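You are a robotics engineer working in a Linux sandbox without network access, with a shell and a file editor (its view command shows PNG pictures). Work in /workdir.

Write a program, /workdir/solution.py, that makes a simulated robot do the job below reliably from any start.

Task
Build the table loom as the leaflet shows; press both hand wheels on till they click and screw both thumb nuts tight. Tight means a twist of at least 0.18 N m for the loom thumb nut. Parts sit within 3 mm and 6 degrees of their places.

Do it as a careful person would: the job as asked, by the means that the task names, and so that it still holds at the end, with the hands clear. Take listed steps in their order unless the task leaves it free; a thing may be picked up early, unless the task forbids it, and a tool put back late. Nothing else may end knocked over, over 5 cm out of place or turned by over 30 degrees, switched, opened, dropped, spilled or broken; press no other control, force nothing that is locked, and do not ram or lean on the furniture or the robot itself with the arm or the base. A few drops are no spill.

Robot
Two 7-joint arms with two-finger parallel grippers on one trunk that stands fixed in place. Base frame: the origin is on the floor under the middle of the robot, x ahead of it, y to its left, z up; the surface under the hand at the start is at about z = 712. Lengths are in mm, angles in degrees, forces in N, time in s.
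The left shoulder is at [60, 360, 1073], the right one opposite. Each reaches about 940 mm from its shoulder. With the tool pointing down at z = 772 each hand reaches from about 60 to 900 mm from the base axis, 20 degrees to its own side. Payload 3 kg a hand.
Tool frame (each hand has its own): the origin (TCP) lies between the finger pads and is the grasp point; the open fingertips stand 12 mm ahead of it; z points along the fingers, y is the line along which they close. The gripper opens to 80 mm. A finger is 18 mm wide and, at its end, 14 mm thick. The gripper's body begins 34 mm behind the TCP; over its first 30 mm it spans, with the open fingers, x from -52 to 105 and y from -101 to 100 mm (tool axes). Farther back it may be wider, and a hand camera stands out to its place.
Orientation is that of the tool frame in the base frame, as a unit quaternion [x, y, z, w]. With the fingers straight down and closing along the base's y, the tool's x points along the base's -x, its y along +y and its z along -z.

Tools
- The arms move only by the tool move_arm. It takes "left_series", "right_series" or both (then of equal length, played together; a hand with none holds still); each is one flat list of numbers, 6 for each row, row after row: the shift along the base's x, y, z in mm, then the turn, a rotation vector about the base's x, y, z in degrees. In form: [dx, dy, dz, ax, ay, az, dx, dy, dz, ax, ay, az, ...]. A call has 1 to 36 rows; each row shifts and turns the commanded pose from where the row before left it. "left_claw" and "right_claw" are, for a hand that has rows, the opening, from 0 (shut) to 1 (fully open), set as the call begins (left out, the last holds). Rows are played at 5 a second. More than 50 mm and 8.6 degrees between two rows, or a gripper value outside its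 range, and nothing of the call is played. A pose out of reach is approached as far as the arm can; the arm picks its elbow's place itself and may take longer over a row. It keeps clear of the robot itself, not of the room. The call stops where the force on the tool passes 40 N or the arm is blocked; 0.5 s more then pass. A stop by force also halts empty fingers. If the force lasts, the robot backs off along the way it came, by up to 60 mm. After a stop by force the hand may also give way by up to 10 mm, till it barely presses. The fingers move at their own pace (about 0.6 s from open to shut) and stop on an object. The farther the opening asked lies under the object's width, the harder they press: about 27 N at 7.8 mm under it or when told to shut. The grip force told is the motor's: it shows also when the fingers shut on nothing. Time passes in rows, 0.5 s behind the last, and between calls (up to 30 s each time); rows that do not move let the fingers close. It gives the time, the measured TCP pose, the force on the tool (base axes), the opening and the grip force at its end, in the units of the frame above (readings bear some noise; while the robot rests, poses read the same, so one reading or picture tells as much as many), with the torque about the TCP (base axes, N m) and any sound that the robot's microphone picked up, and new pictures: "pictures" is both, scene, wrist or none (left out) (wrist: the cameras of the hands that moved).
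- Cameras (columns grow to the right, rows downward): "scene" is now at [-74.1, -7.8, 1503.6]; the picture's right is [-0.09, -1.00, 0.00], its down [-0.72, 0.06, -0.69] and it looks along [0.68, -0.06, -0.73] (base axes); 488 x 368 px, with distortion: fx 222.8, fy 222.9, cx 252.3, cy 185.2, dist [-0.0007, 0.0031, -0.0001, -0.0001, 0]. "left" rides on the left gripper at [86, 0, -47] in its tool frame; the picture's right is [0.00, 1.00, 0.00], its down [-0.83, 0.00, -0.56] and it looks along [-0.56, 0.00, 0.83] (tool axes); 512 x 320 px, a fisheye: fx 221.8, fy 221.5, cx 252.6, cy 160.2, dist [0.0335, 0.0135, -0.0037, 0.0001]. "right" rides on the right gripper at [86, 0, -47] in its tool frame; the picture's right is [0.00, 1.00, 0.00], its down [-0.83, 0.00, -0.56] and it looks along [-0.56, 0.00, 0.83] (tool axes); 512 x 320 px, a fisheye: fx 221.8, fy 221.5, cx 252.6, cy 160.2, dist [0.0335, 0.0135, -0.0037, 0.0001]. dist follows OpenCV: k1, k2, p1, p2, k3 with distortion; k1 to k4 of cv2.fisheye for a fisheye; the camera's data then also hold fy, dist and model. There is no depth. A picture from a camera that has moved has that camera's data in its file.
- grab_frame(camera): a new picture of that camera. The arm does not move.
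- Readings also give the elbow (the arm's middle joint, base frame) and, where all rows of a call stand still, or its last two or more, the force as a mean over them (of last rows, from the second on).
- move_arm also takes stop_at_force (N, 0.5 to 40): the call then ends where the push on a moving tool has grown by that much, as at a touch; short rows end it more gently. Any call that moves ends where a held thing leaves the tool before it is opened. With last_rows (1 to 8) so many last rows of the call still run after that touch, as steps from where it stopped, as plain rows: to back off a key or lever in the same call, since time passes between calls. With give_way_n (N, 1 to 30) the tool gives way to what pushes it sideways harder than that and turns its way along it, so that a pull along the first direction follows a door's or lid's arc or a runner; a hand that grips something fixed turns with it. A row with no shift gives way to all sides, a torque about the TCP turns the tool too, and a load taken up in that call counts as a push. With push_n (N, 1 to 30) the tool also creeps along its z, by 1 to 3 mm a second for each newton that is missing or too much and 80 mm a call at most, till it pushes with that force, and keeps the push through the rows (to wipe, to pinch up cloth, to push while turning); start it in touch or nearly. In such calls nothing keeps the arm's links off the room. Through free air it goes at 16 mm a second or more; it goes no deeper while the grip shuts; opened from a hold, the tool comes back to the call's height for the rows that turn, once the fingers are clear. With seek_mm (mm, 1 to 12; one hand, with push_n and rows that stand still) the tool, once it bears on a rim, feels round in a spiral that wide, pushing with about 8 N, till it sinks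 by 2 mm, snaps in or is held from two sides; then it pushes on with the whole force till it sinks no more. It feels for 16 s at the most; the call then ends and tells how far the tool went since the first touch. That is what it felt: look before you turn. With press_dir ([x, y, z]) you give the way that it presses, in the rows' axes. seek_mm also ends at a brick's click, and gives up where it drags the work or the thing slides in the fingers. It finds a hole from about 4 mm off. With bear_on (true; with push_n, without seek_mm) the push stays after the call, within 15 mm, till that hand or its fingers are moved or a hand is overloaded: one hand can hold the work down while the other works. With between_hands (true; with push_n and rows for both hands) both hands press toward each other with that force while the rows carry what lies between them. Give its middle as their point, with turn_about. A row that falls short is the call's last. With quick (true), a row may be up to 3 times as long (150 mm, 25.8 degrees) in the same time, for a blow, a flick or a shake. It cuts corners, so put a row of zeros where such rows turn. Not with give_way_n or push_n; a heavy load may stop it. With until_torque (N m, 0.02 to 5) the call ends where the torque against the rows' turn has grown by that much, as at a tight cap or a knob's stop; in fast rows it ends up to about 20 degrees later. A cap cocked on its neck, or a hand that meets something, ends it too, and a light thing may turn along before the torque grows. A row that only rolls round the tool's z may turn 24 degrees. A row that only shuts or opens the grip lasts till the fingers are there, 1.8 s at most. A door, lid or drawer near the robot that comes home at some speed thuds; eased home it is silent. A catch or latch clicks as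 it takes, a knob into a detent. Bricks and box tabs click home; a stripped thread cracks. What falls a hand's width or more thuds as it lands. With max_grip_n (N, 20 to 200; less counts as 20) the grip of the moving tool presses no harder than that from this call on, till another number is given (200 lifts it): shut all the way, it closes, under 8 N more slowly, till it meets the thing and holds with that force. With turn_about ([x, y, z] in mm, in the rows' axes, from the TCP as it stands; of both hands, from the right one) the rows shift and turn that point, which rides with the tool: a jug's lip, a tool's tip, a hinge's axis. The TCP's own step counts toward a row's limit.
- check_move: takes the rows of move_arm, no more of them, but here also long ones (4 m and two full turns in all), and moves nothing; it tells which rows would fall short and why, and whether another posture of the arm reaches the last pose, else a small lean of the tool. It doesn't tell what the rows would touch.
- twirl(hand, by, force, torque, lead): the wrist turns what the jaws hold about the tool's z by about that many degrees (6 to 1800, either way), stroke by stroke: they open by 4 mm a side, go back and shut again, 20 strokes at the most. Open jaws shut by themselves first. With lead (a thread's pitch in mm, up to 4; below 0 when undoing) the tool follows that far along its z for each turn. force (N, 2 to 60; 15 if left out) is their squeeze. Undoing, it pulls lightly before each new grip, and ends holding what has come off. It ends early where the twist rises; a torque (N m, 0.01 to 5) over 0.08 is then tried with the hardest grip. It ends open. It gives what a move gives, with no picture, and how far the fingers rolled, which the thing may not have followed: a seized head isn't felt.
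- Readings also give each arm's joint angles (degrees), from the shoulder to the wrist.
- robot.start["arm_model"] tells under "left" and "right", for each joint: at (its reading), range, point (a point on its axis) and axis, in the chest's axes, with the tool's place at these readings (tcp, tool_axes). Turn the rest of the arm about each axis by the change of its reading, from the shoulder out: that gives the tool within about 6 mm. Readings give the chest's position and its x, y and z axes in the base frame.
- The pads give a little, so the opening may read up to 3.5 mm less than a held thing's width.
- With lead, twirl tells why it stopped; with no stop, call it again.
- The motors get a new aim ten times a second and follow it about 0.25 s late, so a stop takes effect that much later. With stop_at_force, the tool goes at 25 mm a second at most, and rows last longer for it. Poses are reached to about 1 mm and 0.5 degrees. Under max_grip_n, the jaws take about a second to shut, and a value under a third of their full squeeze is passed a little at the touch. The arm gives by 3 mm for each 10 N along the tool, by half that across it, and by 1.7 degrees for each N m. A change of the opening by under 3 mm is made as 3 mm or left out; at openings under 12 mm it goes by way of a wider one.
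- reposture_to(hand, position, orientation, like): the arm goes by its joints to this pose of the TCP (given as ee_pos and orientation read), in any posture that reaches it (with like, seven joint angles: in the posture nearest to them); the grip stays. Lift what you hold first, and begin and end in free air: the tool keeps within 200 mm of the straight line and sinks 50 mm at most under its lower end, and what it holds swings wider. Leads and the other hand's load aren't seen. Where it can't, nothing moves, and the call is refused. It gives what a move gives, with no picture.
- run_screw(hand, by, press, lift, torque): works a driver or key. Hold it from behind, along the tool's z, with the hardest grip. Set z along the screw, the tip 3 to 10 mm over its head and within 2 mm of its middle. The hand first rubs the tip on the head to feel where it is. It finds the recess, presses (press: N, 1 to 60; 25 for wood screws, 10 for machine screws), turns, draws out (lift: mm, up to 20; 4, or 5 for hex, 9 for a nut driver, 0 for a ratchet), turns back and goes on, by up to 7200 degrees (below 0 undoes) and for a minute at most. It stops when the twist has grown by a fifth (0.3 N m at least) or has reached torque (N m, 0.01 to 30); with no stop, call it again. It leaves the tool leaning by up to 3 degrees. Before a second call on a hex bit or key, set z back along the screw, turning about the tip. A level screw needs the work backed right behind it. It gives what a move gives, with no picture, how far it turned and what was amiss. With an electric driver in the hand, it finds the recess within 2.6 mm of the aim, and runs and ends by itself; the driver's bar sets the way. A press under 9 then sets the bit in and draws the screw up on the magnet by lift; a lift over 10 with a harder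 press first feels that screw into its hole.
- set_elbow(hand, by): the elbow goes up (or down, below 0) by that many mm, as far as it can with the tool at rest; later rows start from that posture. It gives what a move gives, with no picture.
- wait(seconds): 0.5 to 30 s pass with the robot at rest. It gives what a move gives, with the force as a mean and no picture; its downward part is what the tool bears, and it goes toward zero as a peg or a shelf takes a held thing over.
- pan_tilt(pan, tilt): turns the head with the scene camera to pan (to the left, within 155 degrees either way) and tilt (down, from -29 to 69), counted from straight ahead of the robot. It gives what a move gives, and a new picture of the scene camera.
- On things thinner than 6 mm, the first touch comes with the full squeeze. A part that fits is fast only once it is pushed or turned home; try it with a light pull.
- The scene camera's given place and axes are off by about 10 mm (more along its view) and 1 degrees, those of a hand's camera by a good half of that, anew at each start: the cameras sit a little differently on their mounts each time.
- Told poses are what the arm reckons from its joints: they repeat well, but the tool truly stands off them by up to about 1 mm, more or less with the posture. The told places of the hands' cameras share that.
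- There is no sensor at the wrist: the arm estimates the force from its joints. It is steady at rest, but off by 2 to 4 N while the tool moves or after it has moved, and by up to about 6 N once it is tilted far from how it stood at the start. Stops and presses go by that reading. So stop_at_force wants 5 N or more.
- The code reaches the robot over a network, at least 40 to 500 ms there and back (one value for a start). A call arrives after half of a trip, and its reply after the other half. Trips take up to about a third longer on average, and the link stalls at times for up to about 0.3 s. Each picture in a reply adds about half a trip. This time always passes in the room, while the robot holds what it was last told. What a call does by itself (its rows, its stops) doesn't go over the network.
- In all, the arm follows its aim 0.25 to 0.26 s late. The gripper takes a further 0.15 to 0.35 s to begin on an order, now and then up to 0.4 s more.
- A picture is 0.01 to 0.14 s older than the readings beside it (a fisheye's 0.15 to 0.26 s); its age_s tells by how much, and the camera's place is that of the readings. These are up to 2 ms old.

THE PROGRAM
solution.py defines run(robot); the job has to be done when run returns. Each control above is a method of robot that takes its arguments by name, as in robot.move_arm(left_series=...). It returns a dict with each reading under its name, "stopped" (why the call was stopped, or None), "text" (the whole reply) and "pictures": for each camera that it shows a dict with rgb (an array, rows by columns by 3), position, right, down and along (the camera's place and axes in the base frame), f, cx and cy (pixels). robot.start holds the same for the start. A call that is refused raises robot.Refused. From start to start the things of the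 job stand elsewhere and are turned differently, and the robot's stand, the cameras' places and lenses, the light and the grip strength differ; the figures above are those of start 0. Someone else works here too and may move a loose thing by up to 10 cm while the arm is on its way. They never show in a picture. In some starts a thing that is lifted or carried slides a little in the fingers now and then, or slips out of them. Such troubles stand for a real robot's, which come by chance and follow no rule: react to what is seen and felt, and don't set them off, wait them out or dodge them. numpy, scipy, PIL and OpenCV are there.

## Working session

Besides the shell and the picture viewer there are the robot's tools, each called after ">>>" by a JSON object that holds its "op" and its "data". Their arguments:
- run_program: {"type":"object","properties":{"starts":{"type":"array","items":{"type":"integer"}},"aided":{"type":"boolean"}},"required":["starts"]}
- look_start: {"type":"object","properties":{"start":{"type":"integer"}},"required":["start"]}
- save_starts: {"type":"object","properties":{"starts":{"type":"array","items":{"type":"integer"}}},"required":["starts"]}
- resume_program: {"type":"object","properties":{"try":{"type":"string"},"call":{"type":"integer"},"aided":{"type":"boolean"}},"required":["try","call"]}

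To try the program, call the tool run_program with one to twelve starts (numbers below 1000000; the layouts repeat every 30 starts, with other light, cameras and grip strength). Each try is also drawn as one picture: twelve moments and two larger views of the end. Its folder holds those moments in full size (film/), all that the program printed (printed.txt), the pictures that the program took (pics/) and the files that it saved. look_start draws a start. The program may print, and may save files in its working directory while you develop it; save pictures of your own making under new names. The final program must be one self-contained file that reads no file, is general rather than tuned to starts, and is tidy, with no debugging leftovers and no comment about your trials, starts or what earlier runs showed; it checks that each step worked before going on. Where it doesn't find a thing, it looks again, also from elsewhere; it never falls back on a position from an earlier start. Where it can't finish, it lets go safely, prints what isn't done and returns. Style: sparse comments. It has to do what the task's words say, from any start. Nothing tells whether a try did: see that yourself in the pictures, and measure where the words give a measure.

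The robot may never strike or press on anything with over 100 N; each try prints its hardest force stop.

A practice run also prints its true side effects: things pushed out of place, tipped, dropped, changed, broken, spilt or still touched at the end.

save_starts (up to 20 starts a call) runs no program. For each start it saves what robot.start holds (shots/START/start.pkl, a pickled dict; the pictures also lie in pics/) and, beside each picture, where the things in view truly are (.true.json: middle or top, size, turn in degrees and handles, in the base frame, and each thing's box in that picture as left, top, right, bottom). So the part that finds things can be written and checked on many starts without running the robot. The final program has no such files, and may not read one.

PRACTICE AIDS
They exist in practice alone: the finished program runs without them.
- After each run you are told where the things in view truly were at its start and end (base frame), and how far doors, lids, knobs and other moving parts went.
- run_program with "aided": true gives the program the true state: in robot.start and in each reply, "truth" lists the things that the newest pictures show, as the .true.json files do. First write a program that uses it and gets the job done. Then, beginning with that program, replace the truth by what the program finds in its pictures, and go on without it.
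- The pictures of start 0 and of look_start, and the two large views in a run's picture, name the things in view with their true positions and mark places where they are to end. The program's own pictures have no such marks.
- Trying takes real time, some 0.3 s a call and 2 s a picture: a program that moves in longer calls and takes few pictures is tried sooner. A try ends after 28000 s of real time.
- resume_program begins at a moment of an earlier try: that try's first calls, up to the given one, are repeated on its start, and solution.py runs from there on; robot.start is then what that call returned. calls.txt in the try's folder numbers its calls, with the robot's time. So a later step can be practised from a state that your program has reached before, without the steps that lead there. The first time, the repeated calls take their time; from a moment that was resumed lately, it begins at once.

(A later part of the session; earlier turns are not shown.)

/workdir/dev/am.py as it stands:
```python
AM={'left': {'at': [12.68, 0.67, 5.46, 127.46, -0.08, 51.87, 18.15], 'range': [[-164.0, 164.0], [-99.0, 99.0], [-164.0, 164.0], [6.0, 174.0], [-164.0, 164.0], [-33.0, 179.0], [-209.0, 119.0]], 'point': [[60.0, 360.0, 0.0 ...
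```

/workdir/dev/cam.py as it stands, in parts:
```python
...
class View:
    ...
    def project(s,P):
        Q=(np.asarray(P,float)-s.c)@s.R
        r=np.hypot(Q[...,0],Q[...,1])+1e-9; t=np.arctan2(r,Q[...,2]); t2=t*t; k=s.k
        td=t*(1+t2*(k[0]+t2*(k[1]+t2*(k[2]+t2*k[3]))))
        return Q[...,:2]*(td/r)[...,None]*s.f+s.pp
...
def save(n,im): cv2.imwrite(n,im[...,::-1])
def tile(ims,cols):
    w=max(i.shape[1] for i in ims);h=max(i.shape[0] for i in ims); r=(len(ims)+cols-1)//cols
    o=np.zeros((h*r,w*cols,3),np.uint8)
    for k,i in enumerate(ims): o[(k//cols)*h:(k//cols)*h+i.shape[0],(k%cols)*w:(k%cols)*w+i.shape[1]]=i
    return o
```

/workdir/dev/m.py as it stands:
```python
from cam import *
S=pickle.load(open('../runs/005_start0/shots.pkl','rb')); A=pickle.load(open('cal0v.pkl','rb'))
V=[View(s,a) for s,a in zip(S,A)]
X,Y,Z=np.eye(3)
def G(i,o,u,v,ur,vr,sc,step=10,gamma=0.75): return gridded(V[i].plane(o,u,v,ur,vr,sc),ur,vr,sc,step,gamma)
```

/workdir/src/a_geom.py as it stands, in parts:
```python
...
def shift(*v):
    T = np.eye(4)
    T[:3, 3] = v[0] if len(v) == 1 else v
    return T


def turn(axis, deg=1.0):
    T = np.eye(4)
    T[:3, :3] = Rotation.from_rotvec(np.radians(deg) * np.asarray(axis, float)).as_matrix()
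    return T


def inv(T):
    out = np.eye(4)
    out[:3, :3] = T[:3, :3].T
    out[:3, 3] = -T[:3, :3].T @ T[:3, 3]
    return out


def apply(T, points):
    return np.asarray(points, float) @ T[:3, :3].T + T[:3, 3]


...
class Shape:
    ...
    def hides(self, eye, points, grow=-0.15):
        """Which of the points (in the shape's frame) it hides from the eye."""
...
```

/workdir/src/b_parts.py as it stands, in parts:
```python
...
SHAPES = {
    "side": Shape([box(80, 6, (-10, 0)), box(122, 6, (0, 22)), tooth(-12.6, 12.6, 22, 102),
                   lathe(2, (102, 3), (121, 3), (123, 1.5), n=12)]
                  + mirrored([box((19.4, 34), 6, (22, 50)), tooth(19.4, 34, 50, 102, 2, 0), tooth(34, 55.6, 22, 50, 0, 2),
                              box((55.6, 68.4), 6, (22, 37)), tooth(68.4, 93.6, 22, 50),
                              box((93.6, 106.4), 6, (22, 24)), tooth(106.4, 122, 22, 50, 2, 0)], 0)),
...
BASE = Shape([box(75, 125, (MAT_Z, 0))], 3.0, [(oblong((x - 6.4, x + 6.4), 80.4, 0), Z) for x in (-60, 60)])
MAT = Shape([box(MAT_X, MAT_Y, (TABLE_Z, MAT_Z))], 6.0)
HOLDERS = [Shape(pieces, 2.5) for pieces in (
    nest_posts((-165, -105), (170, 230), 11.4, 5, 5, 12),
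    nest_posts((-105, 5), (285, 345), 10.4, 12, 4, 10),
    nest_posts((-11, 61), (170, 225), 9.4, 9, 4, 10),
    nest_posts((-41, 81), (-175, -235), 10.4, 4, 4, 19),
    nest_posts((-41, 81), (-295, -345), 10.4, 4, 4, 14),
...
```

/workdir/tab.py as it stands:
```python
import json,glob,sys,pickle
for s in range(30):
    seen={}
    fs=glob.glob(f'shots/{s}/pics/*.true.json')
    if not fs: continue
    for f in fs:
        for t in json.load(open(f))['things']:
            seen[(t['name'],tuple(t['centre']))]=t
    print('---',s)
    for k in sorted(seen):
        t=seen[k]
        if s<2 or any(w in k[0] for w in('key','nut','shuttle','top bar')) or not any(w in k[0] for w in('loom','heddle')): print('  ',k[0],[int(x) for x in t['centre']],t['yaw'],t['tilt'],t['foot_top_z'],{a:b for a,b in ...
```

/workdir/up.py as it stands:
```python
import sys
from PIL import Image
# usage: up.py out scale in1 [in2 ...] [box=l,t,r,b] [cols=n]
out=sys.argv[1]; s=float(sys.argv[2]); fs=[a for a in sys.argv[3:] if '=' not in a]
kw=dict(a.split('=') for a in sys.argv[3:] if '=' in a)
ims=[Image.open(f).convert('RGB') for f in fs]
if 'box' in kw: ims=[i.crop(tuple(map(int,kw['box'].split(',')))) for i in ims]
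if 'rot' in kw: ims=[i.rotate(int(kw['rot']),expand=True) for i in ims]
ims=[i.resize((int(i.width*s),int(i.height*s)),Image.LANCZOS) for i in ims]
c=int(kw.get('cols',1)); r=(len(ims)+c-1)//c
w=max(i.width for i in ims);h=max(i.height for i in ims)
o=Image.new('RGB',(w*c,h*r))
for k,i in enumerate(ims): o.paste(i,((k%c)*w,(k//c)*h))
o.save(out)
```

```bash
cd /workdir; python3 up.py tmp/a.png 2 start0/pics/000_scene.png start0/pics/000_left.png start0/pics/000_right.png cols=2; cat runs/009_start22/printed.txt | cut -c1-260 | tail -70; python3 tab.py | cut -c1-250
```

```text
{'stopped': None, 'time': 253.7, 'chest position': [-0.1, -0.0, 1073.0], 'chest axes': [[1.0, 0.0, 0.0], [0.0, 1.0, 0.0], [0.0, 0.0, 1.0]], 'head pan, tilt': [-9.2, 48.1], 'pictures': {}}
   T loom side [655.0, -110.0, 788.0] -90.0 0 [722.0, 855.0]
   T loom side [775.0, -110.0, 788.0] 90.0 0 [722.0, 855.0]
   T loom beam [708.0, -10.0, 762.0] -90.0 90 [747.0, 777.0]
   T loom beam [709.0, -210.0, 762.0] -90.0 90 [747.0, 777.0]
   T loom hand wheel [632.0, -211.0, 762.0] -90.0 90 [735.0, 788.0]
hold end [ 734.9 -210.3  765.7] F [-0.6 -0.9  2.7] M [-0.03, -0.02, -0.04] w 24.2 43.6 t 256.5 []
   T loom side [655.0, -110.0, 788.0] -90.0 0 [722.0, 855.0]
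   T loom side [775.0, -110.0, 788.0] 90.0 0 [722.0, 855.0]
   T loom beam [708.0, -10.0, 762.0] -90.0 90 [747.0, 777.0]
   T loom beam [709.0, -211.0, 762.0] -90.0 90 [747.0, 777.0]
   T loom hand wheel [632.0, -211.0, 761.0] -90.0 90 [735.0, 788.0]
wheel at [ 579.9 -344.5  741.6] F [-0.5 -0.3  1.1] M [0.03, -0.09, -0.06] w 46.0 0.0 t 274.0 []
wheel shut [ 579.9 -344.6  741.4] F [-0.4 -0.3  1.1] M [0.03, -0.09, -0.06] w 38.9 42.8 t 275.9 []
wheel lifted [ 580.3 -343.7  771.5] F [-0.3 -0.2  0.3] M [0.06, -0.05, -0.09] w 38.9 43.0 t 277.5 []
wheel before [616.   -6.9 765.5] F [-1.2 -1.   2.6] M [0.06, 0.11, 0.0] w 38.9 43.2 t 285.4 []
   T loom beam [708.0, -10.0, 762.0] -90.0 90 [747.0, 777.0]
   T loom beam [709.0, -211.0, 762.0] -90.0 90 [747.0, 777.0]
   T loom hand wheel [632.0, -211.0, 761.0] -90.0 90 [735.0, 788.0]
wheel touch [631.9  -7.5 764.6] F [-0.2 -0.6  2.8] M [-0.02, 0.2, -0.08] w 38.9 43.1 t 288.2 []
   T loom side [655.0, -110.0, 788.0] -90.0 0 [722.0, 855.0]
   T loom side [775.0, -110.0, 788.0] 90.0 0 [722.0, 855.0]
   T loom beam [708.0, -10.0, 762.0] -91.0 90 [747.0, 777.0]
   T loom beam [709.0, -210.0, 762.0] -90.0 90 [747.0, 777.0]
   T loom hand wheel [632.0, -210.0, 761.0] -90.0 90 [735.0, 788.0]
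   T loom side [655.0, -110.0, 788.0] -90.0 0 [722.0, 855.0]
   T loom side [775.0, -110.0, 788.0] 90.0 0 [722.0, 855.0]
   T loom beam [708.0, -10.0, 762.0] -91.0 90 [747.0, 777.0]
   T loom beam [709.0, -210.0, 762.0] -90.0 90 [747.0, 777.0]
   T loom hand wheel [632.0, -210.0, 761.0] -90.0 90 [735.0, 788.0]
STOP [735.7 -10.6 781.8] F [0.1 0.9 1.1] M [-0.04, 0.04, -0.11] w 40.0 0.1 t 300.1 ['stops so far: 1, the hardest at 106 N', 'stopped in row 17 (left hand): the force on the tool passed its limit at 106 N (the readings are from after the stop); the commanded p
hold [739.7  -6.7 785.9] F [-2.9 10.6 29.3] M [0.17, 0.28, -0.27] w 0.0 33.6 t 305.9 ['stops so far: 2, the hardest at 106 N']
press at [564.1 -75.1 887.2] F [-1.7 -0.8  2. ] M [0.01, -0.17, -0.05] w 0.0 29.8 t 309.3 ['right hand out of reach, approached as far as the arm can: row 5 (row 5: the arm would meet the other arm; short by 29.0 mm and 3.0 degrees)', 'stops so far: 2, the har
[  42.9   65.1 -119.2    0.1   -8.4    0. ] [  2.4  19.8  25.8 128.4 -41.6  24.   62.9]
press touch [566.7 -75.1 886.9] F [-1.2 -0.1  1.5] M [-0.12, -0.15, -0.13] w 0.0 30.0 t 311.5 ['stops so far: 2, the hardest at 106 N']
   T loom side [655.0, -112.0, 788.0] -90.0 0 [722.0, 855.0]
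   T loom side [775.0, -112.0, 788.0] 90.0 0 [722.0, 855.0]
   T loom beam [709.0, -13.0, 762.0] -90.0 90 [748.0, 775.0]
   T loom beam [709.0, -212.0, 762.0] -90.0 90 [747.0, 777.0]
   T loom hand wheel [632.0, -211.0, 761.0] -90.0 90 [736.0, 787.0]
  push [567.2 -74.7 887.6] F [ 0.1 -1.1  1.4] M [-0.04, -0.02, -0.14] w 0.0 30.3 t 313.6 ['stops so far: 2, the hardest at 106 N']
        hold [739.9  -6.7 785.9] [-0.5  8.9 29.1] 734.5400000000001
  push [568.9 -74.9 887.8] F [0.4 1.5 1.6] M [-0.24, 0.05, -0.19] w 0.0 30.1 t 314.9 ['stops so far: 2, the hardest at 106 N']
        hold [739.8  -6.7 785.9] [ 2.5  8.8 27.7] 733.2400000000001
  push [569.3 -75.5 886.9] F [-0.1 -0.7  0.7] M [0.0, -0.04, -0.11] w 0.0 29.7 t 315.9 ['stops so far: 2, the hardest at 106 N']
        hold [739.7  -6.8 786. ] [ 6.1  9.7 26.4] 731.9400000000002
  push [570.8 -74.9 887.3] F [ 1.1 -0.3  1.4] M [-0.07, 0.1, -0.12] w 0.0 30.4 t 316.9 ['stops so far: 2, the hardest at 106 N']
        hold [739.6  -6.7 786. ] [ 8.7  8.3 25.6] 730.6400000000002
  push [571.8 -74.6 886.8] F [ 0.3 -0.2  0.9] M [-0.08, -0.01, -0.09] w 0.0 30.5 t 318.0 ['stops so far: 2, the hardest at 106 N']
        hold [739.2  -6.7 786. ] [10.8  7.5 24.7] 729.3400000000003
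  push [572.5 -73.7 887.1] F [0.2 0.6 1.6] M [-0.14, 0.02, -0.12] w 0.0 29.7 t 319.8 ['stops so far: 2, the hardest at 106 N']
        hold [738.5  -6.6 785.9] [10.7  7.4 24.4] 728.0400000000003
  push [573.2 -74.1 887.8] F [0.8 0.4 1.3] M [-0.1, 0.07, -0.11] w 0.0 30.5 t 320.7 ['stops so far: 2, the hardest at 106 N']
        hold [736.7  -6.6 785.9] [11.1  7.7 23.9] 726.7400000000004
  push [573.9 -74.2 887.6] F [0.1 0.4 1.1] M [-0.09, 0.01, -0.09] w 0.0 30.7 t 321.7 ['stops so far: 2, the hardest at 106 N']
        hold [736.4  -6.6 785.9] [11.9  7.7 24.1] 725.4400000000004
  push [573.8 -74.2 887.6] F [-0.7  0.1  1.6] M [-0.02, -0.05, -0.07] w 0.0 30.1 t 322.7 ['stops so far: 3, the hardest at 106 N', 'stopped in row 1 (left hand): the arm was blocked (hand on something outside); the commanded pose is now the measured one']
        hold [736.1  -6.4 786.5] [0.3 0.6 1.6] 724.1400000000004
{'stopped': 'stopped in row 1 (left hand): the arm was blocked (hand on something outside); the commanded pose is now the measured one', 'time': 322.7, 'chest position': [0.0, 0.1, 1073.0], 'chest axes': [[1.0, 0.0, 0.0], [0.0, 1.0, -0.0001], [0.0, 0.0001, 1.0
   T loom side [655.0, -112.0, 788.0] -90.0 0 [722.0, 855.0]
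   T loom side [775.0, -112.0, 788.0] 90.0 0 [722.0, 855.0]
   T loom beam [706.0, -13.0, 762.0] -90.0 90 [749.0, 775.0]
   T loom beam [709.0, -212.0, 762.0] -90.0 90 [747.0, 777.0]
   T loom hand wheel [632.0, -212.0, 761.0] -90.0 90 [735.0, 788.0]
hold end [747.7  -6.3 786.2] F [-1.7  0.5  1.6] M [0.0, 0.03, -0.2] w 0.0 32.8 t 325.5 ['stops so far: 3, the hardest at 106 N']
   T loom side [655.0, -112.0, 788.0] -90.0 0 [722.0, 855.0]
   T loom side [775.0, -112.0, 788.0] 90.0 0 [722.0, 855.0]
   T loom beam [709.0, -12.0, 762.0] -90.0 90 [747.0, 777.0]
   T loom beam [709.0, -212.0, 762.0] -90.0 90 [747.0, 777.0]
   T loom hand wheel [632.0, -212.0, 761.0] -90.0 90 [735.0, 788.0]
--- 0
   bearing key [533, 31, 731] -11.0 0 [718.0, 744.0] 
   bearing key [599, -38, 731] 64.0 0 [718.0, 744.0] 
   bearing key [640, 97, 731] 103.0 0 [718.0, 744.0] 
   bearing key [852, 13, 725] 146.0 90 [712.0, 738.0] 
   blue heddle [740, 115, 757] -90.0 0 [718.0, 797.0] 
   loom beam [727, -345, 731] -90.0 90 [717.0, 744.0] 
   loom beam [727, -285, 731] -90.0 90 [717.0, 744.0] 
   loom hand wheel [580, -284, 738] -90.0 90 [717.0, 759.0] 
   loom rod [735, -455, 726] -90.0 90 [717.0, 735.0] 
   loom rod [735, -405, 726] -90.0 90 [717.0, 735.0] 
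   loom shuttle [499, -250, 724] -40.0 13 [708.0, 740.0] 
   loom side [665, 175, 784] 0.0 0 [718.0, 851.0] 
   loom side [665, 235, 784] 0.0 0 [718.0, 851.0] 
   loom thumb nut [630, -456, 724] 71.0 0 [718.0, 731.0] 
   loom top bar [543, -80, 731] 0.0 0 [726.0, 736.0] 
   yellow heddle [740, 60, 757] -90.0 0 [718.0, 797.0] 
--- 1
   bearing key [578, 67, 731] 150.0 0 [718.0, 744.0] 
   bearing key [604, -132, 731] -47.0 0 [718.0, 744.0] 
   bearing key [614, 306, 721] 4.0 90 [712.0, 730.0] 
   bearing key [632, 206, 731] 1.0 0 [718.0, 744.0] 
   blue heddle [740, 115, 757] -90.0 0 [718.0, 797.0] 
   loom beam [727, -345, 731] -90.0 90 [717.0, 744.0] 
   loom beam [727, -285, 731] -90.0 90 [717.0, 744.0] 
   loom hand wheel [580, -284, 738] -90.0 90 [717.0, 759.0] 
   loom rod [735, -455, 726] -90.0 90 [717.0, 735.0] 
   loom rod [735, -405, 726] -90.0 90 [717.0, 735.0] 
   loom shuttle [511, 103, 726] -11.0 0 [718.0, 735.0] 
   loom side [665, 175, 784] 0.0 0 [718.0, 851.0] 
   loom side [665, 235, 784] 0.0 0 [718.0, 851.0] 
   loom thumb nut [544, -424, 724] 41.0 0 [718.0, 731.0] 
   loom top bar [543, -80, 731] 0.0 0 [726.0, 736.0] 
   yellow heddle [740, 60, 757] -90.0 0 [718.0, 797.0] 
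--- 2
   bearing key [516, 120, 731] -105.0 0 [718.0, 744.0] 
   bearing key [645, 108, 731] -70.0 0 [718.0, 744.0] 
   bearing key [652, 299, 725] 153.0 90 [712.0, 738.0] 
   bearing key [833, 42, 725] 0.0 0 [712.0, 738.0] 
   loom shuttle [513, -243, 726] -13.0 0 [718.0, 735.0] 
   loom thumb nut [512, -343, 724] 123.0 0 [718.0, 731.0] 
   loom top bar [543, -80, 731] 0.0 0 [726.0, 736.0] 
--- 3
   bearing key [511, 208, 731] -76.0 0 [718.0, 745.0] 
   bearing key [589, 40, 731] 167.0 0 [718.0, 744.0] 
   bearing key [611, -155, 731] -127.0 0 [718.0, 744.0] 
   bearing key [615, 80, 731] 178.0 0 [718.0, 744.0] 
   loom shuttle [827, -182, 724] 178.0 22 [712.0, 737.0] 
   loom thumb nut [621, -477, 724] 38.0 0 [718.0, 731.0] 
   loom top bar [543, -80, 731] 0.0 0 [726.0, 736.0] 
--- 4
   bearing key [496, 48, 725] 82.0 0 [712.0, 738.0] 
   bearing key [513, -62, 731] -116.0 0 [718.0, 744.0] 
   bearing key [585, -76, 731] 11.0 0 [718.0, 744.0] 
   bearing key [828, -134, 725] -92.0 0 [712.0, 738.0] 
   loom shuttle [546, -548, 726] 56.0 0 [718.0, 735.0] 
   loom thumb nut [834, -571, 718] 144.0 0 [712.0, 725.0] 
   loom top bar [543, -180, 731] 0.0 0 [726.0, 736.0] 
--- 5
   bearing key [501, 41, 725] -78.0 0 [712.0, 738.0] 
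   bearing key [596, 284, 725] 0.0 0 [712.0, 738.0] 
   bearing key [689, 146, 731] -178.0 0 [718.0, 744.0] 
   bearing key [835, 35, 725] 106.0 0 [712.0, 738.0] 
   loom shuttle [508, -210, 726] 40.0 14 [710.0, 742.0] 
   loom thumb nut [605, -430, 724] -90.0 0 [718.0, 731.0] 
   loom top bar [543, -80, 731] 0.0 0 [726.0, 736.0] 
--- 6
   bearing key [514, 35, 731] -171.0 0 [718.0, 744.0] 
   bearing key [585, 42, 731] -102.0 0 [718.0, 744.0] 
   bearing key [595, -207, 731] 51.0 0 [718.0, 744.0] 
   bearing key [630, 73, 731] 119.0 0 [718.0, 744.0] 
   loom shuttle [613, -286, 726] 179.0 0 [718.0, 735.0] 
   loom thumb nut [699, -498, 719] 1.0 8 [711.0, 728.0] 
   loom top bar [543, -80, 731] 0.0 0 [726.0, 736.0] 
--- 7
   bearing key [539, 81, 731] 37.0 0 [718.0, 744.0] 
   bearing key [603, -41, 731] -47.0 0 [718.0, 744.0] 
   bearing key [605, -140, 731] -24.0 0 [718.0, 744.0] 
   bearing key [852, -131, 721] -84.0 90 [712.0, 730.0] 
   loom shuttle [562, -404, 726] -89.0 0 [718.0, 735.0] 
   loom thumb nut [499, -473, 719] -21.0 7 [711.0, 728.0] 
   loom top bar [543, -80, 731] 0.0 0 [726.0, 736.0] 
--- 8
   bearing key [587, 42, 731] 132.0 0 [718.0, 744.0] 
   bearing key [600, -51, 731] -144.0 0 [718.0, 744.0] 
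   bearing key [611, 300, 725] 168.0 90 [712.0, 738.0] 
   bearing key [612, -102, 731] 70.0 0 [718.0, 744.0] 
   loom shuttle [519, -234, 726] 142.0 0 [718.0, 735.0] 
   loom thumb nut [639, -446, 724] 15.0 0 [718.0, 731.0] 
   loom top bar [543, -80, 731] 0.0 0 [726.0, 736.0] 
--- 9
   bearing key [511, 20, 731] 162.0 0 [718.0, 745.0] 
   bearing key [513, 88, 731] 118.0 0 [718.0, 745.0] 
   bearing key [655, 304, 721] -170.0 90 [712.0, 730.0] 
   bearing key [851, -17, 721] 116.0 90 [712.0, 730.0] 
   loom shuttle [548, -213, 726] -121.0 0 [718.0, 735.0] 
   loom thumb nut [626, -448, 724] 89.0 0 [718.0, 731.0] 
   loom top bar [543, -80, 731] 0.0 0 [726.0, 736.0] 
--- 10
   bearing key [520, 146, 731] 6.0 0 [718.0, 744.0] 
   bearing key [566, 62, 731] 93.0 0 [718.0, 744.0] 
   bearing key [597, -151, 731] -71.0 0 [718.0, 744.0] 
   bearing key [610, -33, 731] -52.0 0 [718.0, 744.0] 
   loom shuttle [514, -203, 726] 97.0 0 [718.0, 735.0] 
   loom thumb nut [614, -394, 724] 19.0 0 [718.0, 731.0] 
   loom top bar [543, -80, 731] 0.0 0 [726.0, 736.0] 
--- 11
   bearing key [576, 114, 727] 109.0 90 [718.0, 736.0] 
   bearing key [603, 20, 731] 105.0 0 [718.0, 744.0] 
   bearing key [637, 133, 731] -139.0 0 [718.0, 744.0] 
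   bearing key [834, -22, 725] 1.0 0 [712.0, 738.0] 
   loom shuttle [534, -224, 726] -174.0 0 [718.0, 735.0] 
   loom thumb nut [515, -326, 724] 148.0 0 [718.0, 731.0] 
   loom top bar [543, -80, 731] 0.0 0 [726.0, 736.0] 
--- 12
   bearing key [515, 141, 731] -144.0 0 [718.0, 744.0] 
   bearing key [599, 27, 731] 119.0 0 [718.0, 744.0] 
   bearing key [604, -16, 731] -106.0 0 [718.0, 744.0] 
   bearing key [607, 281, 725] 8.0 0 [712.0, 738.0] 
   loom shuttle [519, -347, 726] -16.0 0 [718.0, 735.0] 
   loom thumb nut [580, -228, 724] 131.0 0 [718.0, 731.0] 
   loom top bar [543, -80, 731] 0.0 0 [726.0, 736.0] 
--- 13
   bearing key [501, 28, 725] 38.0 0 [712.0, 739.0] 
   bearing key [568, 46, 731] -176.0 0 [718.0, 744.0] 
   bearing key [579, -11, 731] 38.0 0 [718.0, 744.0] 
   bearing key [609, -96, 731] 15.0 0 [718.0, 744.0] 
   loom shuttle [527, -321, 726] -164.0 0 [718.0, 735.0] 
   loom thumb nut [619, -493, 724] 88.0 0 [718.0, 731.0] 
   loom top bar [543, -180, 731] 0.0 0 [726.0, 736.0] 
--- 14
   bearing key [495, 129, 725] -84.0 0 [712.0, 738.0] 
   bearing key [498, 57, 725] -28.0 0 [712.0, 738.0] 
   bearing key [569, 57, 731] -156.0 0 [718.0, 744.0] 
   bearing key [593, 285, 725] 88.0 0 [712.0, 738.0] 
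   loom shuttle [599, -167, 726] -170.0 0 [718.0, 735.0] 
   loom thumb nut [516, -321, 724] -91.0 0 [718.0, 731.0] 
   loom top bar [543, -80, 731] 0.0 0 [726.0, 736.0] 
--- 15
   bearing key [502, 121, 725] -78.0 0 [712.0, 738.0] 
   bearing key [563, 90, 731] -105.0 0 [718.0, 744.0] 
   bearing key [603, -45, 731] -60.0 0 [718.0, 744.0] 
   bearing key [612, 287, 725] -90.0 43 [706.0, 744.0] 
   loom shuttle [511, -228, 726] -112.0 0 [718.0, 735.0] 
   loom thumb nut [573, -473, 724] -101.0 0 [718.0, 731.0] 
   loom top bar [543, -80, 731] 0.0 0 [726.0, 736.0] 
--- 16
   bearing key [500, 42, 725] -143.0 0 [712.0, 738.0] 
   bearing key [568, 102, 731] -117.0 0 [718.0, 744.0] 
   bearing key [645, 281, 725] 130.0 0 [712.0, 738.0] 
   bearing key [853, -77, 721] 98.0 90 [712.0, 730.0] 
   loom shuttle [521, -375, 726] -162.0 0 [718.0, 735.0] 
   loom thumb nut [603, -489, 724] -96.0 0 [718.0, 731.0] 
   loom top bar [543, -80, 731] 0.0 0 [726.0, 736.0] 
--- 17
   bearing key [501, 175, 725] 29.0 0 [712.0, 738.0] 
   bearing key [514, 133, 731] -101.0 0 [718.0, 744.0] 
   bearing key [593, 30, 731] -10.0 0 [718.0, 744.0] 
   bearing key [704, 284, 725] -134.0 0 [712.0, 738.0] 
   loom shuttle [511, -313, 726] 93.0 0 [718.0, 735.0] 
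   loom thumb nut [582, -225, 724] -32.0 0 [718.0, 731.0] 
   loom top bar [543, -80, 731] 0.0 0 [726.0, 736.0] 
--- 18
   bearing key [512, 56, 731] 127.0 0 [718.0, 745.0] 
   bearing key [550, 55, 732] -90.0 0 [718.0, 745.0] 
   bearing key [578, 120, 731] -90.0 0 [718.0, 744.0] 
   bearing key [635, 51, 731] 149.0 0 [718.0, 744.0] 
   loom shuttle [539, -210, 726] 130.0 0 [718.0, 735.0] 
   loom thumb nut [612, -495, 722] -75.0 40 [707.0, 737.0] 
   loom top bar [543, -80, 731] 0.0 0 [726.0, 736.0] 
--- 19
   bearing key [503, 85, 725] -103.0 0 [712.0, 739.0] 
   bearing key [583, 128, 731] -135.0 0 [718.0, 744.0] 
   bearing key [596, 283, 725] 147.0 0 [712.0, 738.0] 
   bearing key [849, -9, 725] -2.0 90 [712.0, 738.0] 
   loom shuttle [514, -208, 726] -20.0 0 [718.0, 735.0] 
   loom thumb nut [533, -383, 724] 41.0 0 [718.0, 731.0] 
   loom top bar [543, -80, 731] 0.0 0 [726.0, 736.0] 
--- 20
   bearing key [571, 18, 731] 1.0 0 [718.0, 744.0] 
   bearing key [585, 101, 731] -15.0 90 [718.0, 744.0] 
   bearing key [594, -127, 731] 71.0 0 [718.0, 744.0] 
   bearing key [656, 291, 725] -106.0 90 [712.0, 738.0] 
   loom shuttle [571, -193, 726] 101.0 0 [718.0, 735.0] 
   loom thumb nut [526, -299, 724] -47.0 0 [718.0, 731.0] 
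   loom top bar [543, -80, 731] 0.0 0 [726.0, 736.0] 
--- 21
   bearing key [523, -58, 731] -141.0 0 [718.0, 744.0] 
   bearing key [527, 27, 731] -173.0 0 [718.0, 744.0] 
   bearing key [575, -3, 731] -159.0 0 [718.0, 744.0] 
   bearing key [580, 38, 731] 89.0 0 [718.0, 744.0] 
   loom shuttle [575, -310, 726] -90.0 0 [718.0, 735.0] 
   loom thumb nut [540, -404, 724] 177.0 0 [718.0, 731.0] 
   loom top bar [543, -180, 731] 0.0 0 [726.0, 736.0] 
--- 22
   bearing key [511, 139, 731] -61.0 0 [718.0, 745.0] 
   bearing key [514, 191, 731] 138.0 0 [718.0, 744.0] 
   bearing key [606, -14, 731] -21.0 0 [718.0, 744.0] 
   bearing key [630, 95, 731] -146.0 0 [718.0, 744.0] 
   loom shuttle [575, -210, 726] -90.0 0 [718.0, 735.0] 
   loom thumb nut [523, -458, 724] 155.0 0 [718.0, 731.0] 
   loom top bar [543, -80, 731] 0.0 0 [726.0, 736.0] 
--- 23
   bearing key [496, -20, 725] -28.0 0 [712.0, 738.0] 
   bearing key [593, 54, 731] -90.0 0 [718.0, 744.0] 
   bearing key [604, 218, 731] 146.0 0 [718.0, 744.0] 
   bearing key [615, -207, 731] 86.0 0 [718.0, 744.0] 
   loom shuttle [575, -260, 726] -90.0 0 [718.0, 735.0] 
   loom thumb nut [522, -385, 724] 28.0 0 [718.0, 731.0] 
   loom top bar [543, -130, 731] 0.0 0 [726.0, 736.0] 
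--- 24
   bearing key [511, 131, 731] -84.0 0 [718.0, 745.0] 
   bearing key [566, 136, 731] 149.0 0 [718.0, 744.0] 
   bearing key [598, -59, 731] 132.0 0 [718.0, 744.0] 
   bearing key [631, 61, 731] -116.0 0 [718.0, 744.0] 
   loom shuttle [575, -210, 726] -90.0 0 [718.0, 735.0] 
   loom thumb nut [531, -463, 724] 154.0 0 [718.0, 731.0] 
   loom top bar [543, -80, 731] 0.0 0 [726.0, 736.0] 
--- 25
   bearing key [593, 121, 731] -46.0 0 [718.0, 744.0] 
   bearing key [604, -132, 731] -62.0 0 [718.0, 744.0] 
   bearing key [610, -49, 731] 137.0 0 [718.0, 744.0] 
   bearing key [637, 304, 725] 30.0 90 [712.0, 738.0] 
   loom shuttle [502, 90, 724] -177.0 21 [712.0, 736.0] 
   loom thumb nut [500, -392, 719] 33.0 7 [711.0, 728.0] 
   loom top bar [543, -80, 731] 0.0 0 [726.0, 736.0] 
--- 26
   bearing key [512, 118, 731] -163.0 0 [718.0, 744.0] 
   bearing key [561, 36, 731] 142.0 2 [718.0, 745.0] 
   bearing key [601, -68, 731] -116.0 0 [718.0, 744.0] 
   bearing key [602, -9, 731] 149.0 0 [718.0, 744.0] 
   loom shuttle [575, -210, 726] -90.0 0 [718.0, 735.0] 
   loom thumb nut [613, -488, 724] 101.0 0 [718.0, 731.0] 
   loom top bar [543, -80, 731] 0.0 0 [726.0, 736.0] 
--- 27
   bearing key [499, 157, 725] -58.0 0 [712.0, 738.0] 
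   bearing key [587, 137, 731] 89.0 0 [718.0, 744.0] 
   bearing key [622, -269, 731] 139.0 0 [718.0, 744.0] 
   bearing key [630, 73, 731] -2.0 0 [718.0, 744.0] 
   loom shuttle [608, -178, 726] 167.0 0 [718.0, 735.0] 
   loom thumb nut [588, -480, 724] -29.0 0 [718.0, 731.0] 
   loom top bar [543, -80, 731] 0.0 0 [726.0, 736.0] 
--- 28
   bearing key [495, 202, 725] 8.0 0 [712.0, 738.0] 
   bearing key [525, 68, 731] -49.0 0 [718.0, 744.0] 
   bearing key [569, 114, 731] -169.0 0 [718.0, 744.0] 
   bearing key [598, -76, 731] 43.0 0 [718.0, 744.0] 
   loom shuttle [519, -238, 726] -62.0 0 [718.0, 735.0] 
   loom thumb nut [605, -182, 724] -13.0 0 [718.0, 731.0] 
   loom top bar [543, -80, 731] 0.0 0 [726.0, 736.0] 
--- 29
   bearing key [537, 96, 731] -145.0 2 [718.0, 745.0] 
   bearing key [580, 58, 731] -84.0 0 [718.0, 744.0] 
   bearing key [604, 8, 731] 139.0 0 [718.0, 744.0] 
   bearing key [606, -44, 731] 155.0 0 [718.0, 744.0] 
   loom shuttle [535, -207, 726] -100.0 0 [718.0, 735.0] 
   loom thumb nut [515, -446, 724] -70.0 0 [718.0, 731.0] 
   loom top bar [543, -80, 731] 0.0 0 [726.0, 736.0] 
```

View /workdir/tmp/a.png

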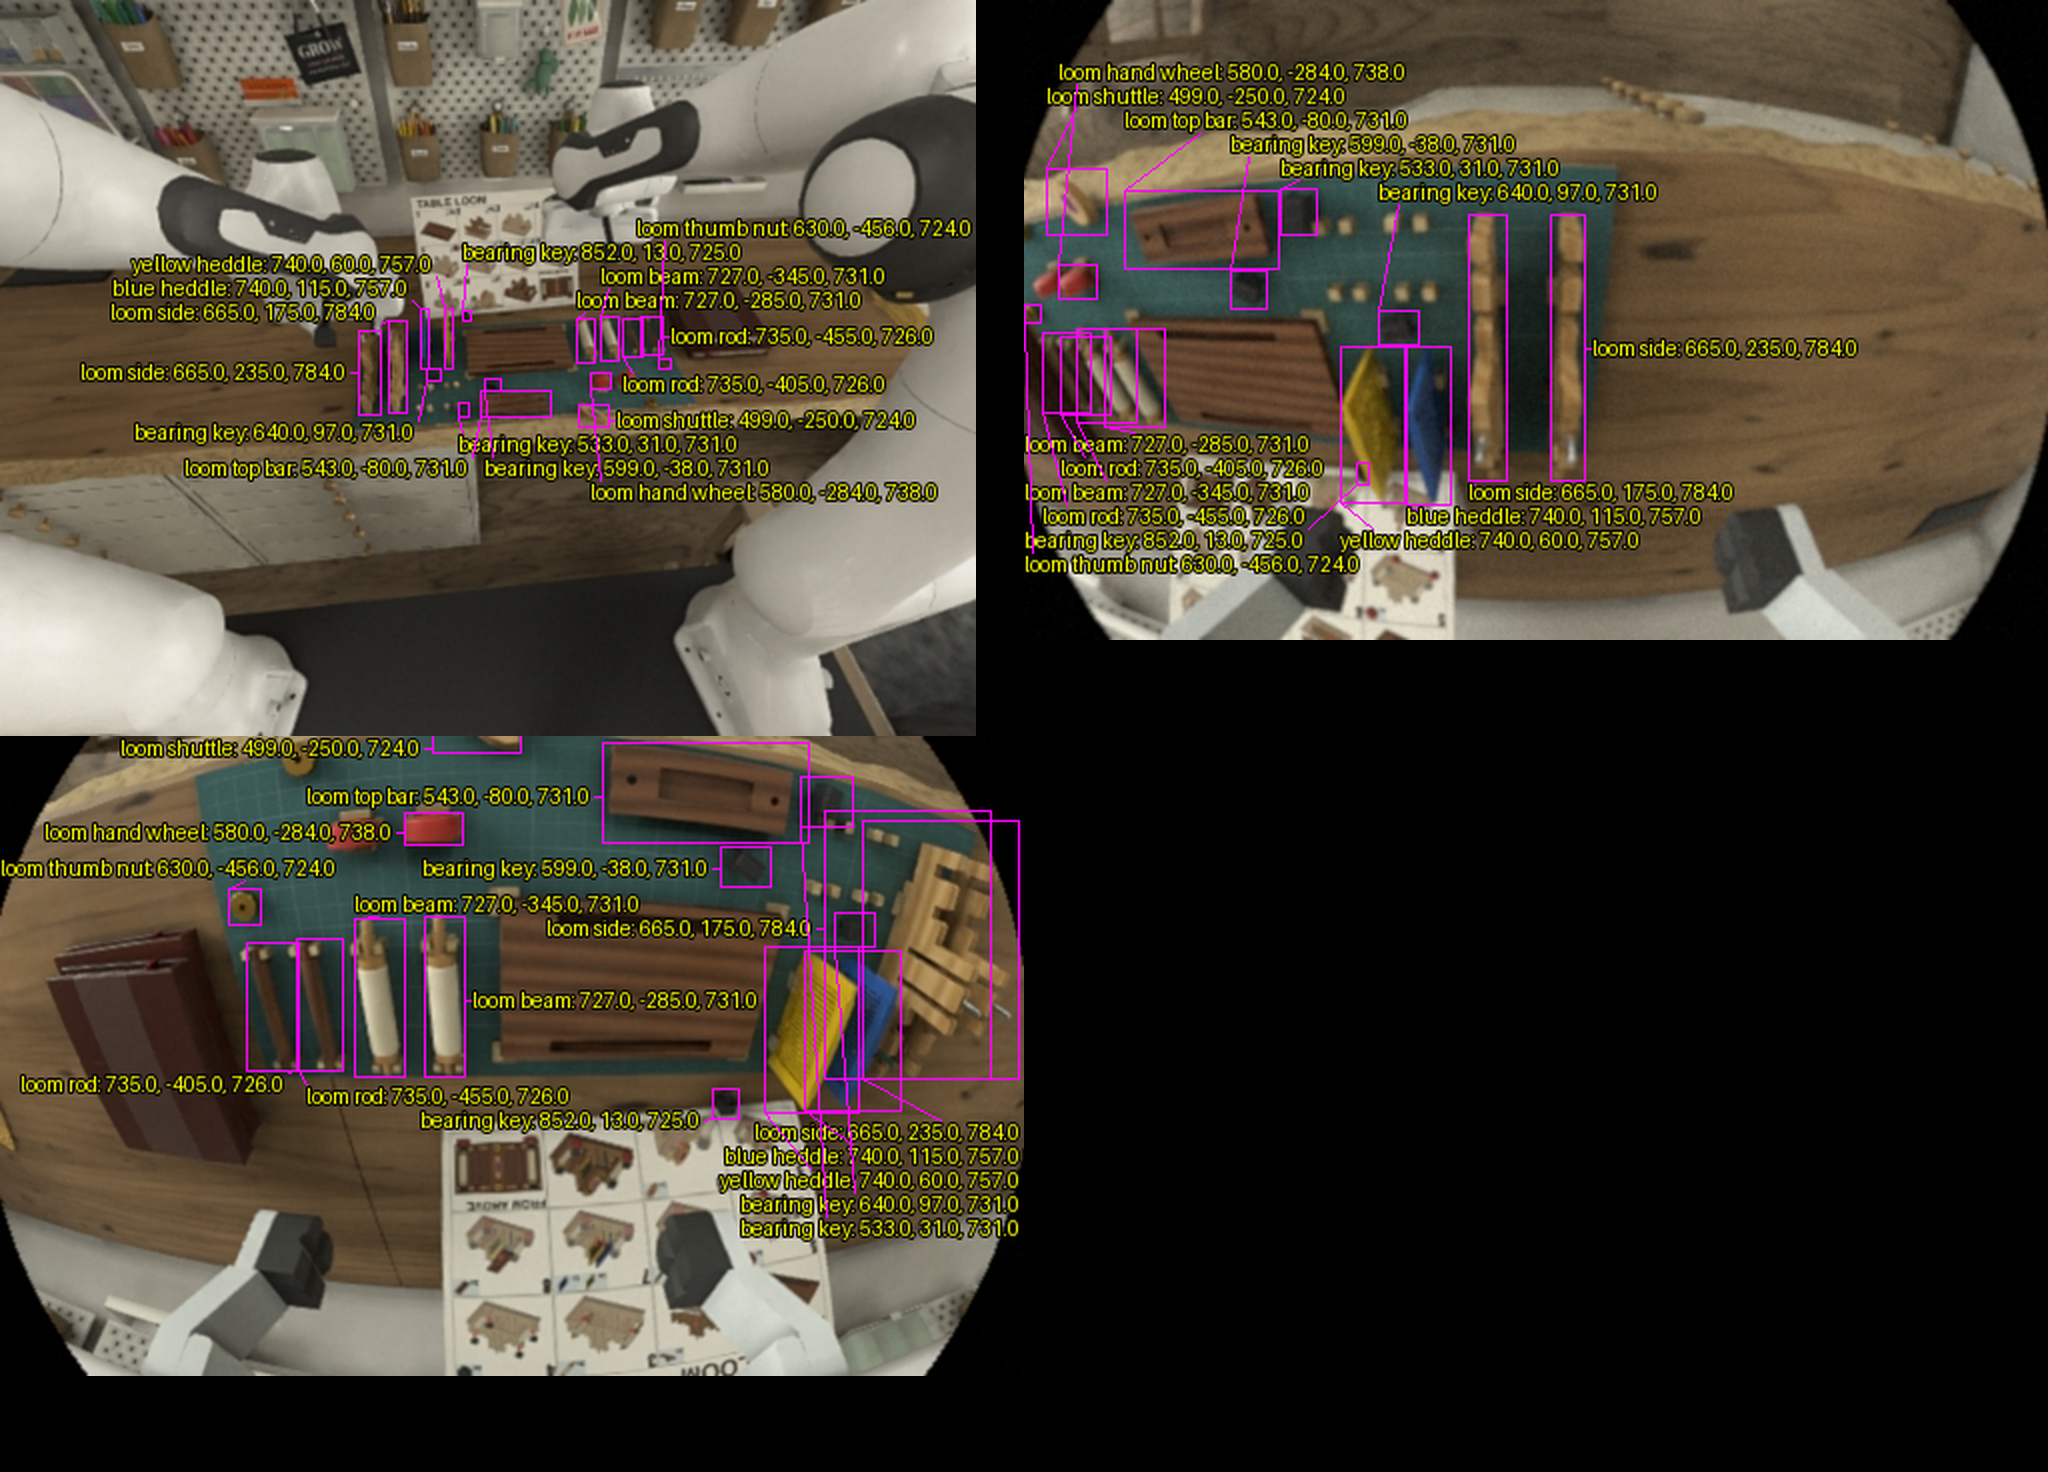

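```bash
cd /workdir; head -60 runs/009_start22/printed.txt | cut -c1-330; head -40 runs/009_start22/calls.txt | cut -c1-150 | tail -5; grep -n "" runs/009_start22/calls.txt | sed -n 120,160p | cut -c1-170
```

```text
wheel at [ 580.1 -284.   741. ] F [-1.9 -1.   0.3] M [0.06, -0.19, -0.05] w 46.5 0.0 t 206.5 []
wheel shut [ 580.1 -283.9  740.9] F [-1.5 -0.6  0.9] M [0.0, -0.14, -0.06] w 38.9 42.5 t 208.4 []
wheel lifted [ 579.6 -284.7  771.1] F [-0.2  0.3  1.7] M [-0.12, 0.1, -0.12] w 38.9 42.9 t 210.0 []
wheel before [ 616.  -211.6  765.3] F [-0.2 -1.5  0. ] M [0.09, -0.08, -0.18] w 38.9 43.2 t 217.1 []
   T loom beam [708.0, -10.0, 762.0] -90.0 90 [747.0, 777.0]
   T loom beam [708.0, -210.0, 762.0] -90.0 90 [747.0, 777.0]
   T loom hand wheel [616.0, -210.0, 762.0] -90.0 90 [736.0, 789.0]
wheel touch [ 631.4 -211.1  765. ] F [ 0.   1.8 -0.3] M [-0.2, -0.14, -0.33] w 38.9 43.0 t 219.9 []
   T loom side [655.0, -110.0, 788.0] -90.0 0 [722.0, 855.0]
   T loom side [775.0, -111.0, 788.0] 90.0 0 [722.0, 855.0]
   T loom beam [708.0, -10.0, 762.0] -90.0 90 [747.0, 777.0]
   T loom beam [709.0, -210.0, 762.0] -90.0 90 [747.0, 777.0]
   T loom hand wheel [631.0, -210.0, 762.0] -90.0 90 [736.0, 789.0]
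   T loom side [655.0, -110.0, 788.0] -90.0 0 [722.0, 855.0]
   T loom side [775.0, -111.0, 788.0] 90.0 0 [722.0, 855.0]
   T loom beam [708.0, -10.0, 762.0] -90.0 90 [747.0, 777.0]
   T loom beam [709.0, -210.0, 762.0] -90.0 90 [747.0, 777.0]
   T loom hand wheel [632.0, -210.0, 761.0] -90.0 90 [735.0, 788.0]
hold [ 735.  -209.6  765.9] F [-0.5  0.2  0.6] M [-0.03, 0.03, -0.06] w 24.2 42.8 t 232.8 []
press at [564.2 -71.3 906.6] F [-0.8  0.8 -1.5] M [0.07, 0.11, -0.14] w 0.0 29.9 t 236.6 ['left hand out of reach, approached as far as the arm can: row 13 (row 13: the arm would meet the other arm; short by 15.0 mm and 1.0 degrees)']
[  42.8 -134.7 -136.6   -6.    -6.4    1.4] [ 37.4  25.4   0.8 121.5 -21.1   3.8  63.9]
press touch [564.2 -71.2 906.6] F [-0.4  1.1 -1.2] M [0.08, 0.14, -0.13] w 0.0 30.2 t 238.8 []
   T loom side [655.0, -110.0, 788.0] -90.0 0 [722.0, 855.0]
   T loom side [775.0, -110.0, 788.0] 90.0 0 [722.0, 855.0]
   T loom beam [708.0, -10.0, 762.0] -90.0 90 [747.0, 777.0]
   T loom beam [709.0, -210.0, 762.0] -90.0 90 [747.0, 777.0]
   T loom hand wheel [632.0, -210.0, 761.0] -90.0 90 [735.0, 788.0]
  push [564.2 -71.2 906.6] F [-0.5  1.1 -1.1] M [0.09, 0.14, -0.13] w 0.0 29.5 t 240.6 []
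        hold [ 735.  -209.5  765.9] [0.1 0.3 0.9] 734.8600000000001
  push [565.3 -71.3 906.9] F [-0.6  0.5 -0.6] M [0.09, 0.16, -0.11] w 0.0 29.6 t 241.9 []
        hold [ 734.9 -210.4  766. ] [-0.5  1.8  0.9] 734.5600000000002
  push [566.2 -71.8 906.8] F [-1.3  0.3 -0.2] M [0.08, 0.1, -0.08] w 0.0 30.3 t 242.8 []
        hold [ 734.9 -210.3  765.9] [-0.7  1.3  1. ] 734.3600000000002
  push [567.1 -70.9 906.8] F [-1.  -0.2 -0.3] M [0.22, 0.13, -0.04] w 0.0 29.8 t 243.8 []
        hold [ 733.9 -209.8  765.8] [-1.9 -0.1  3.6] 734.1600000000003
  push [568.2 -70.8 906.6] F [-0.6 -0.2 -0.7] M [0.16, 0.1, -0.03] w 0.0 30.1 t 244.8 []
        hold [ 735.1 -210.   765.7] [-1.8 -0.4  1.4] 734.8600000000004
  push [569.4 -70.9 906.7] F [-0.1  0.8 -0.4] M [0.08, 0.13, -0.06] w 0.0 30.3 t 245.8 []
        hold [ 734.9 -209.7  765.7] [-0.2  0.1  1.5] 734.4600000000004
  push [569.4 -71.  906.7] F [-0.1  0.7 -0.7] M [0.09, 0.14, -0.06] w 0.0 30.7 t 246.8 []
        hold [ 734.  -210.1  765.8] [-0.2  0.2  1.5] 734.2600000000004
  push [570.2 -71.2 906.6] F [-0.4  0.4 -0.7] M [0.1, 0.16, -0.05] w 0.0 29.6 t 247.8 []
        hold [ 735.1 -210.1  765.7] [-0.3  0.6  2.1] 734.9600000000005
  push [570.5 -70.9 906.6] F [ 0.3  0.4 -0.5] M [0.09, 0.21, -0.08] w 0.0 30.3 t 248.8 []
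        hold [ 735.  -209.9  765.7] [-0.4  0.3  2.7] 734.5600000000005
  push [571.2 -71.4 906.5] F [ 0.   0.4 -0.5] M [0.13, 0.23, -0.12] w 0.0 30.0 t 249.7 []
        hold [ 734.  -210.1  766. ] [-0.6 -1.1  2.3] 734.2600000000006
  push [571.2 -71.4 906.6] F [ 0.   0.4 -0.4] M [0.14, 0.2, -0.13] w 0.0 30.3 t 250.7 []
        hold [ 734.8 -210.3  765.7] [-0.4 -1.1  2.1] 734.9600000000006
  push [572.3 -71.7 906.6] F [ 0.3 -0.1 -0.4] M [0.18, 0.28, -0.14] w 0.0 30.1 t 251.7 []
        hold [ 734.7 -210.4  765.7] [ 0.  -0.9  2.8] 734.8600000000007
  push [573.3 -70.7 906.6] F [ 0.7  0.  -0.9] M [0.16, 0.32, -0.13] w 0.0 29.8 t 252.7 []
        hold [ 734.8 -210.3  765.7] [ 0.  -1.1  2.9] 734.8600000000007
  push [574.5 -70.6 906.5] F [ 0.9  0.2 -0.8] M [0.18, 0.37, -0.23] w 0.0 30.6 t 253.7 []
        hold [ 734.7 -210.   765.7] [-0.7  0.3  1.8] 734.7600000000008
{'stopped': None, 'time': 253.7, 'chest position': [-0.1, -0.0, 1073.0], 'chest axes': [[1.0, 0.0, 0.0], [0.0, 1.0, 0.0], [0.0, 0.0, 1.0]], 'head pan, tilt': [-9.2, 48.1], 'pictures': {}}
   T loom side [655.0, -110.0, 788.0] -90.0 0 [722.0, 855.0]
   T loom side [775.0, -110.0, 788.0] 90.0 0 [722.0, 855.0]
   T loom beam [708.0, -10.0, 762.0] -90.0 90 [747.0, 777.0]
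   T loom beam [709.0, -210.0, 762.0] -90.0 90 [747.0, 777.0]
36 62.0 s move_arm
37 63.4 s move_arm
38 64.4 s move_arm
39 65.4 s move_arm
40 66.3 s move_arm
120:120 187.5 s grab_frame
121:121 190.1 s move_arm
122:122 191.7 s move_arm
123:123 193.0 s move_arm
124:124 193.3 s grab_frame
125:125 198.1 s move_arm
126:126 201.1 s move_arm
127:127 202.4 s move_arm
128:128 203.4 s move_arm
129:129 204.4 s move_arm
130:130 205.4 s move_arm
131:131 206.5 s move_arm
132:132 208.4 s move_arm
133:133 210.0 s move_arm
134:134 213.2 s move_arm
135:135 214.2 s move_arm
136:136 215.2 s move_arm
137:137 216.1 s move_arm
138:138 217.1 s move_arm
139:139 217.4 s grab_frame
140:140 219.9 s move_arm
141:141 220.2 s grab_frame
142:142 221.7 s move_arm
143:143 222.7 s move_arm
144:144 223.9 s move_arm
145:145 224.2 s grab_frame
146:146 227.5 s move_arm
147:147 228.4 s move_arm
148:148 229.4 s move_arm
149:149 230.4 s move_arm
150:150 231.4 s move_arm
151:151 232.8 s move_arm
152:152 236.6 s move_arm
153:153 238.8 s move_arm
154:154 239.0 s grab_frame
155:155 239.4 s grab_frame
156:156 240.6 s move_arm
157:157 241.9 s move_arm
158:158 242.8 s move_arm
159:159 243.8 s move_arm
160:160 244.8 s move_arm
```

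```bash
cd /workdir; python3 -c "
exec(open('dev/am.py').read())
for k,v in AM['left'].items(): print(k,v)
"
cat > dev/ov.py <<'E'
import sys; sys.path.insert(0,'/workdir/dev')
import os; os.chdir('/workdir/dev')
from m import *
exec(open('../src/a_geom.py').read()); exec(open('../src/b_parts.py').read())
K=shift(715,-110,732)
things=[(BASE,K),(MAT,K)]+[(h,K) for h in HOLDERS]
for y in(235,175): things.append((SHAPES['side'],shift(665,y,728)))
for y in(115,60): things.append((SHAPES['heddle'],shift(740,y,718)))
for y in(-285,-345): things.append((SHAPES['beam'],shift(735,y,731)))
for y in(-405,-455): things.append((SHAPES['rod'],shift(735,y,726)))
for y in(-284.5,-344.5): things.append((SHAPES['wheel'],shift(580,y,738)))
things.append((SHAPES['bar'],shift(543,-80,731)@turn(Z,90)))
for p,a in(([533,31,731],-11),([599,-38,731],64),([640,97,731],103)): things.append((SHAPES['key'],shift(p)@turn(Z,a)))
things.append((SHAPES['nut'],shift(630,-456,724.5)))
def draw(v,sc=3):
    im=cv2.resize((255*(v.rgb/255.)**.75).astype(np.uint8),None,fx=sc,fy=sc,interpolation=cv2.INTER_CUBIC)
    for s,T in things:
        eye=apply(inv(T),v.c); d=eye-s.point; f1=(d*s.n1).sum(1)>0; f2=(d*s.n2).sum(1)>0
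        ok=(f1!=f2)|(f1&s.sharp); P=apply(T,s.point[ok])
        for s2,T2 in things:
            if len(P): P=P[~s2.hides(apply(inv(T2),v.c),apply(inv(T2),P))]
        for u in (v.project(P)+.5)*sc-.5:
            if 0<=u[0]<im.shape[1]-1 and 0<=u[1]<im.shape[0]-1: im[int(u[1]+.5),int(u[0]+.5)]=(0,255,0)
    return im[::-1,::-1]
if __name__=='__main__':
    print([(i,v.p['tag']) for i,v in enumerate(V)])
    print({k:len(s.point) for k,s in SHAPES.items()})
    save('../tmp/a.png',tile([draw(V[int(i)])[200:] for i in sys.argv[1:]],1))
E
time python3 dev/ov.py 1 30
```

```text
at [12.68, 0.67, 5.46, 127.46, -0.08, 51.87, 18.15]
range [[-164.0, 164.0], [-99.0, 99.0], [-164.0, 164.0], [6.0, 174.0], [-164.0, 164.0], [-33.0, 179.0], [-209.0, 119.0]]
point [[60.0, 360.0, 0.0], [60.0, 360.0, 0.0], [63.6, 359.2, 316.0], [142.0, 333.5, 315.0], [477.4, 223.5, 142.9], [477.4, 223.5, 142.9], [561.0, 196.0, 35.9]]
axis [[0.0, 0.0, -1.0], [0.2194, 0.9756, 0.0], [-0.0113, 0.0025, -0.9999], [0.3112, 0.9503, -0.0011], [-0.7474, 0.2455, 0.6173], [0.312, 0.9501, 0.0], [-0.0001, 0.0001, 1.0]]
slides [False, False, False, False, False, False, False]
tcp [561.0, 196.0, -64.1]
tool_axes [[-1.0, 0.0005, -0.0001], [0.0005, 1.0, -0.0001], [0.0001, -0.0001, -1.0]]
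[(0, 'cal'), (1, 'cal'), (2, 'cal'), (3, 'cal'), (4, 'cal'), (5, 'sidetop'), (6, 'side'), (7, 'side'), (8, 'side'), (9, 'side'), (10, 'sideend'), (11, 'sidetop'), (12, 'sidetop'), (13, 'hedtop'), (14, 'hedend'), (15, 'key'), (16, 'key'), (17, 'key'), (18, 'cal'), (19, 'cal'), (20, 'cal'), (21, 'cal'), (22, 'cal'), (23, 'key'), (24, 'key'), (25, 'key'), (26, 'hed'), (27, 'base'), (28, 'base'), (29, 'base'), (30, 'base'), (31, 'bar'), (32, 'bar'), (33, 'shuttle'), (34, 'shuttle'), (35, 'wheel'), (36, 'wheel'), (37, 'wheel'), (38, 'wheel'), (39, 'beam'), (40, 'beam'), (41, 'rod'), (42, 'beamend'), (43, 'nut'), (44, 'nut')]
{'side': 1518, 'beam': 2088, 'rod': 1776, 'heddle': 708, 'key': 314, 'wheel': 592, 'bar': 554, 'nut': 560, 'shuttle': 384}
real	0m1.479s
user	0m1.254s
sys	0m0.201s
```

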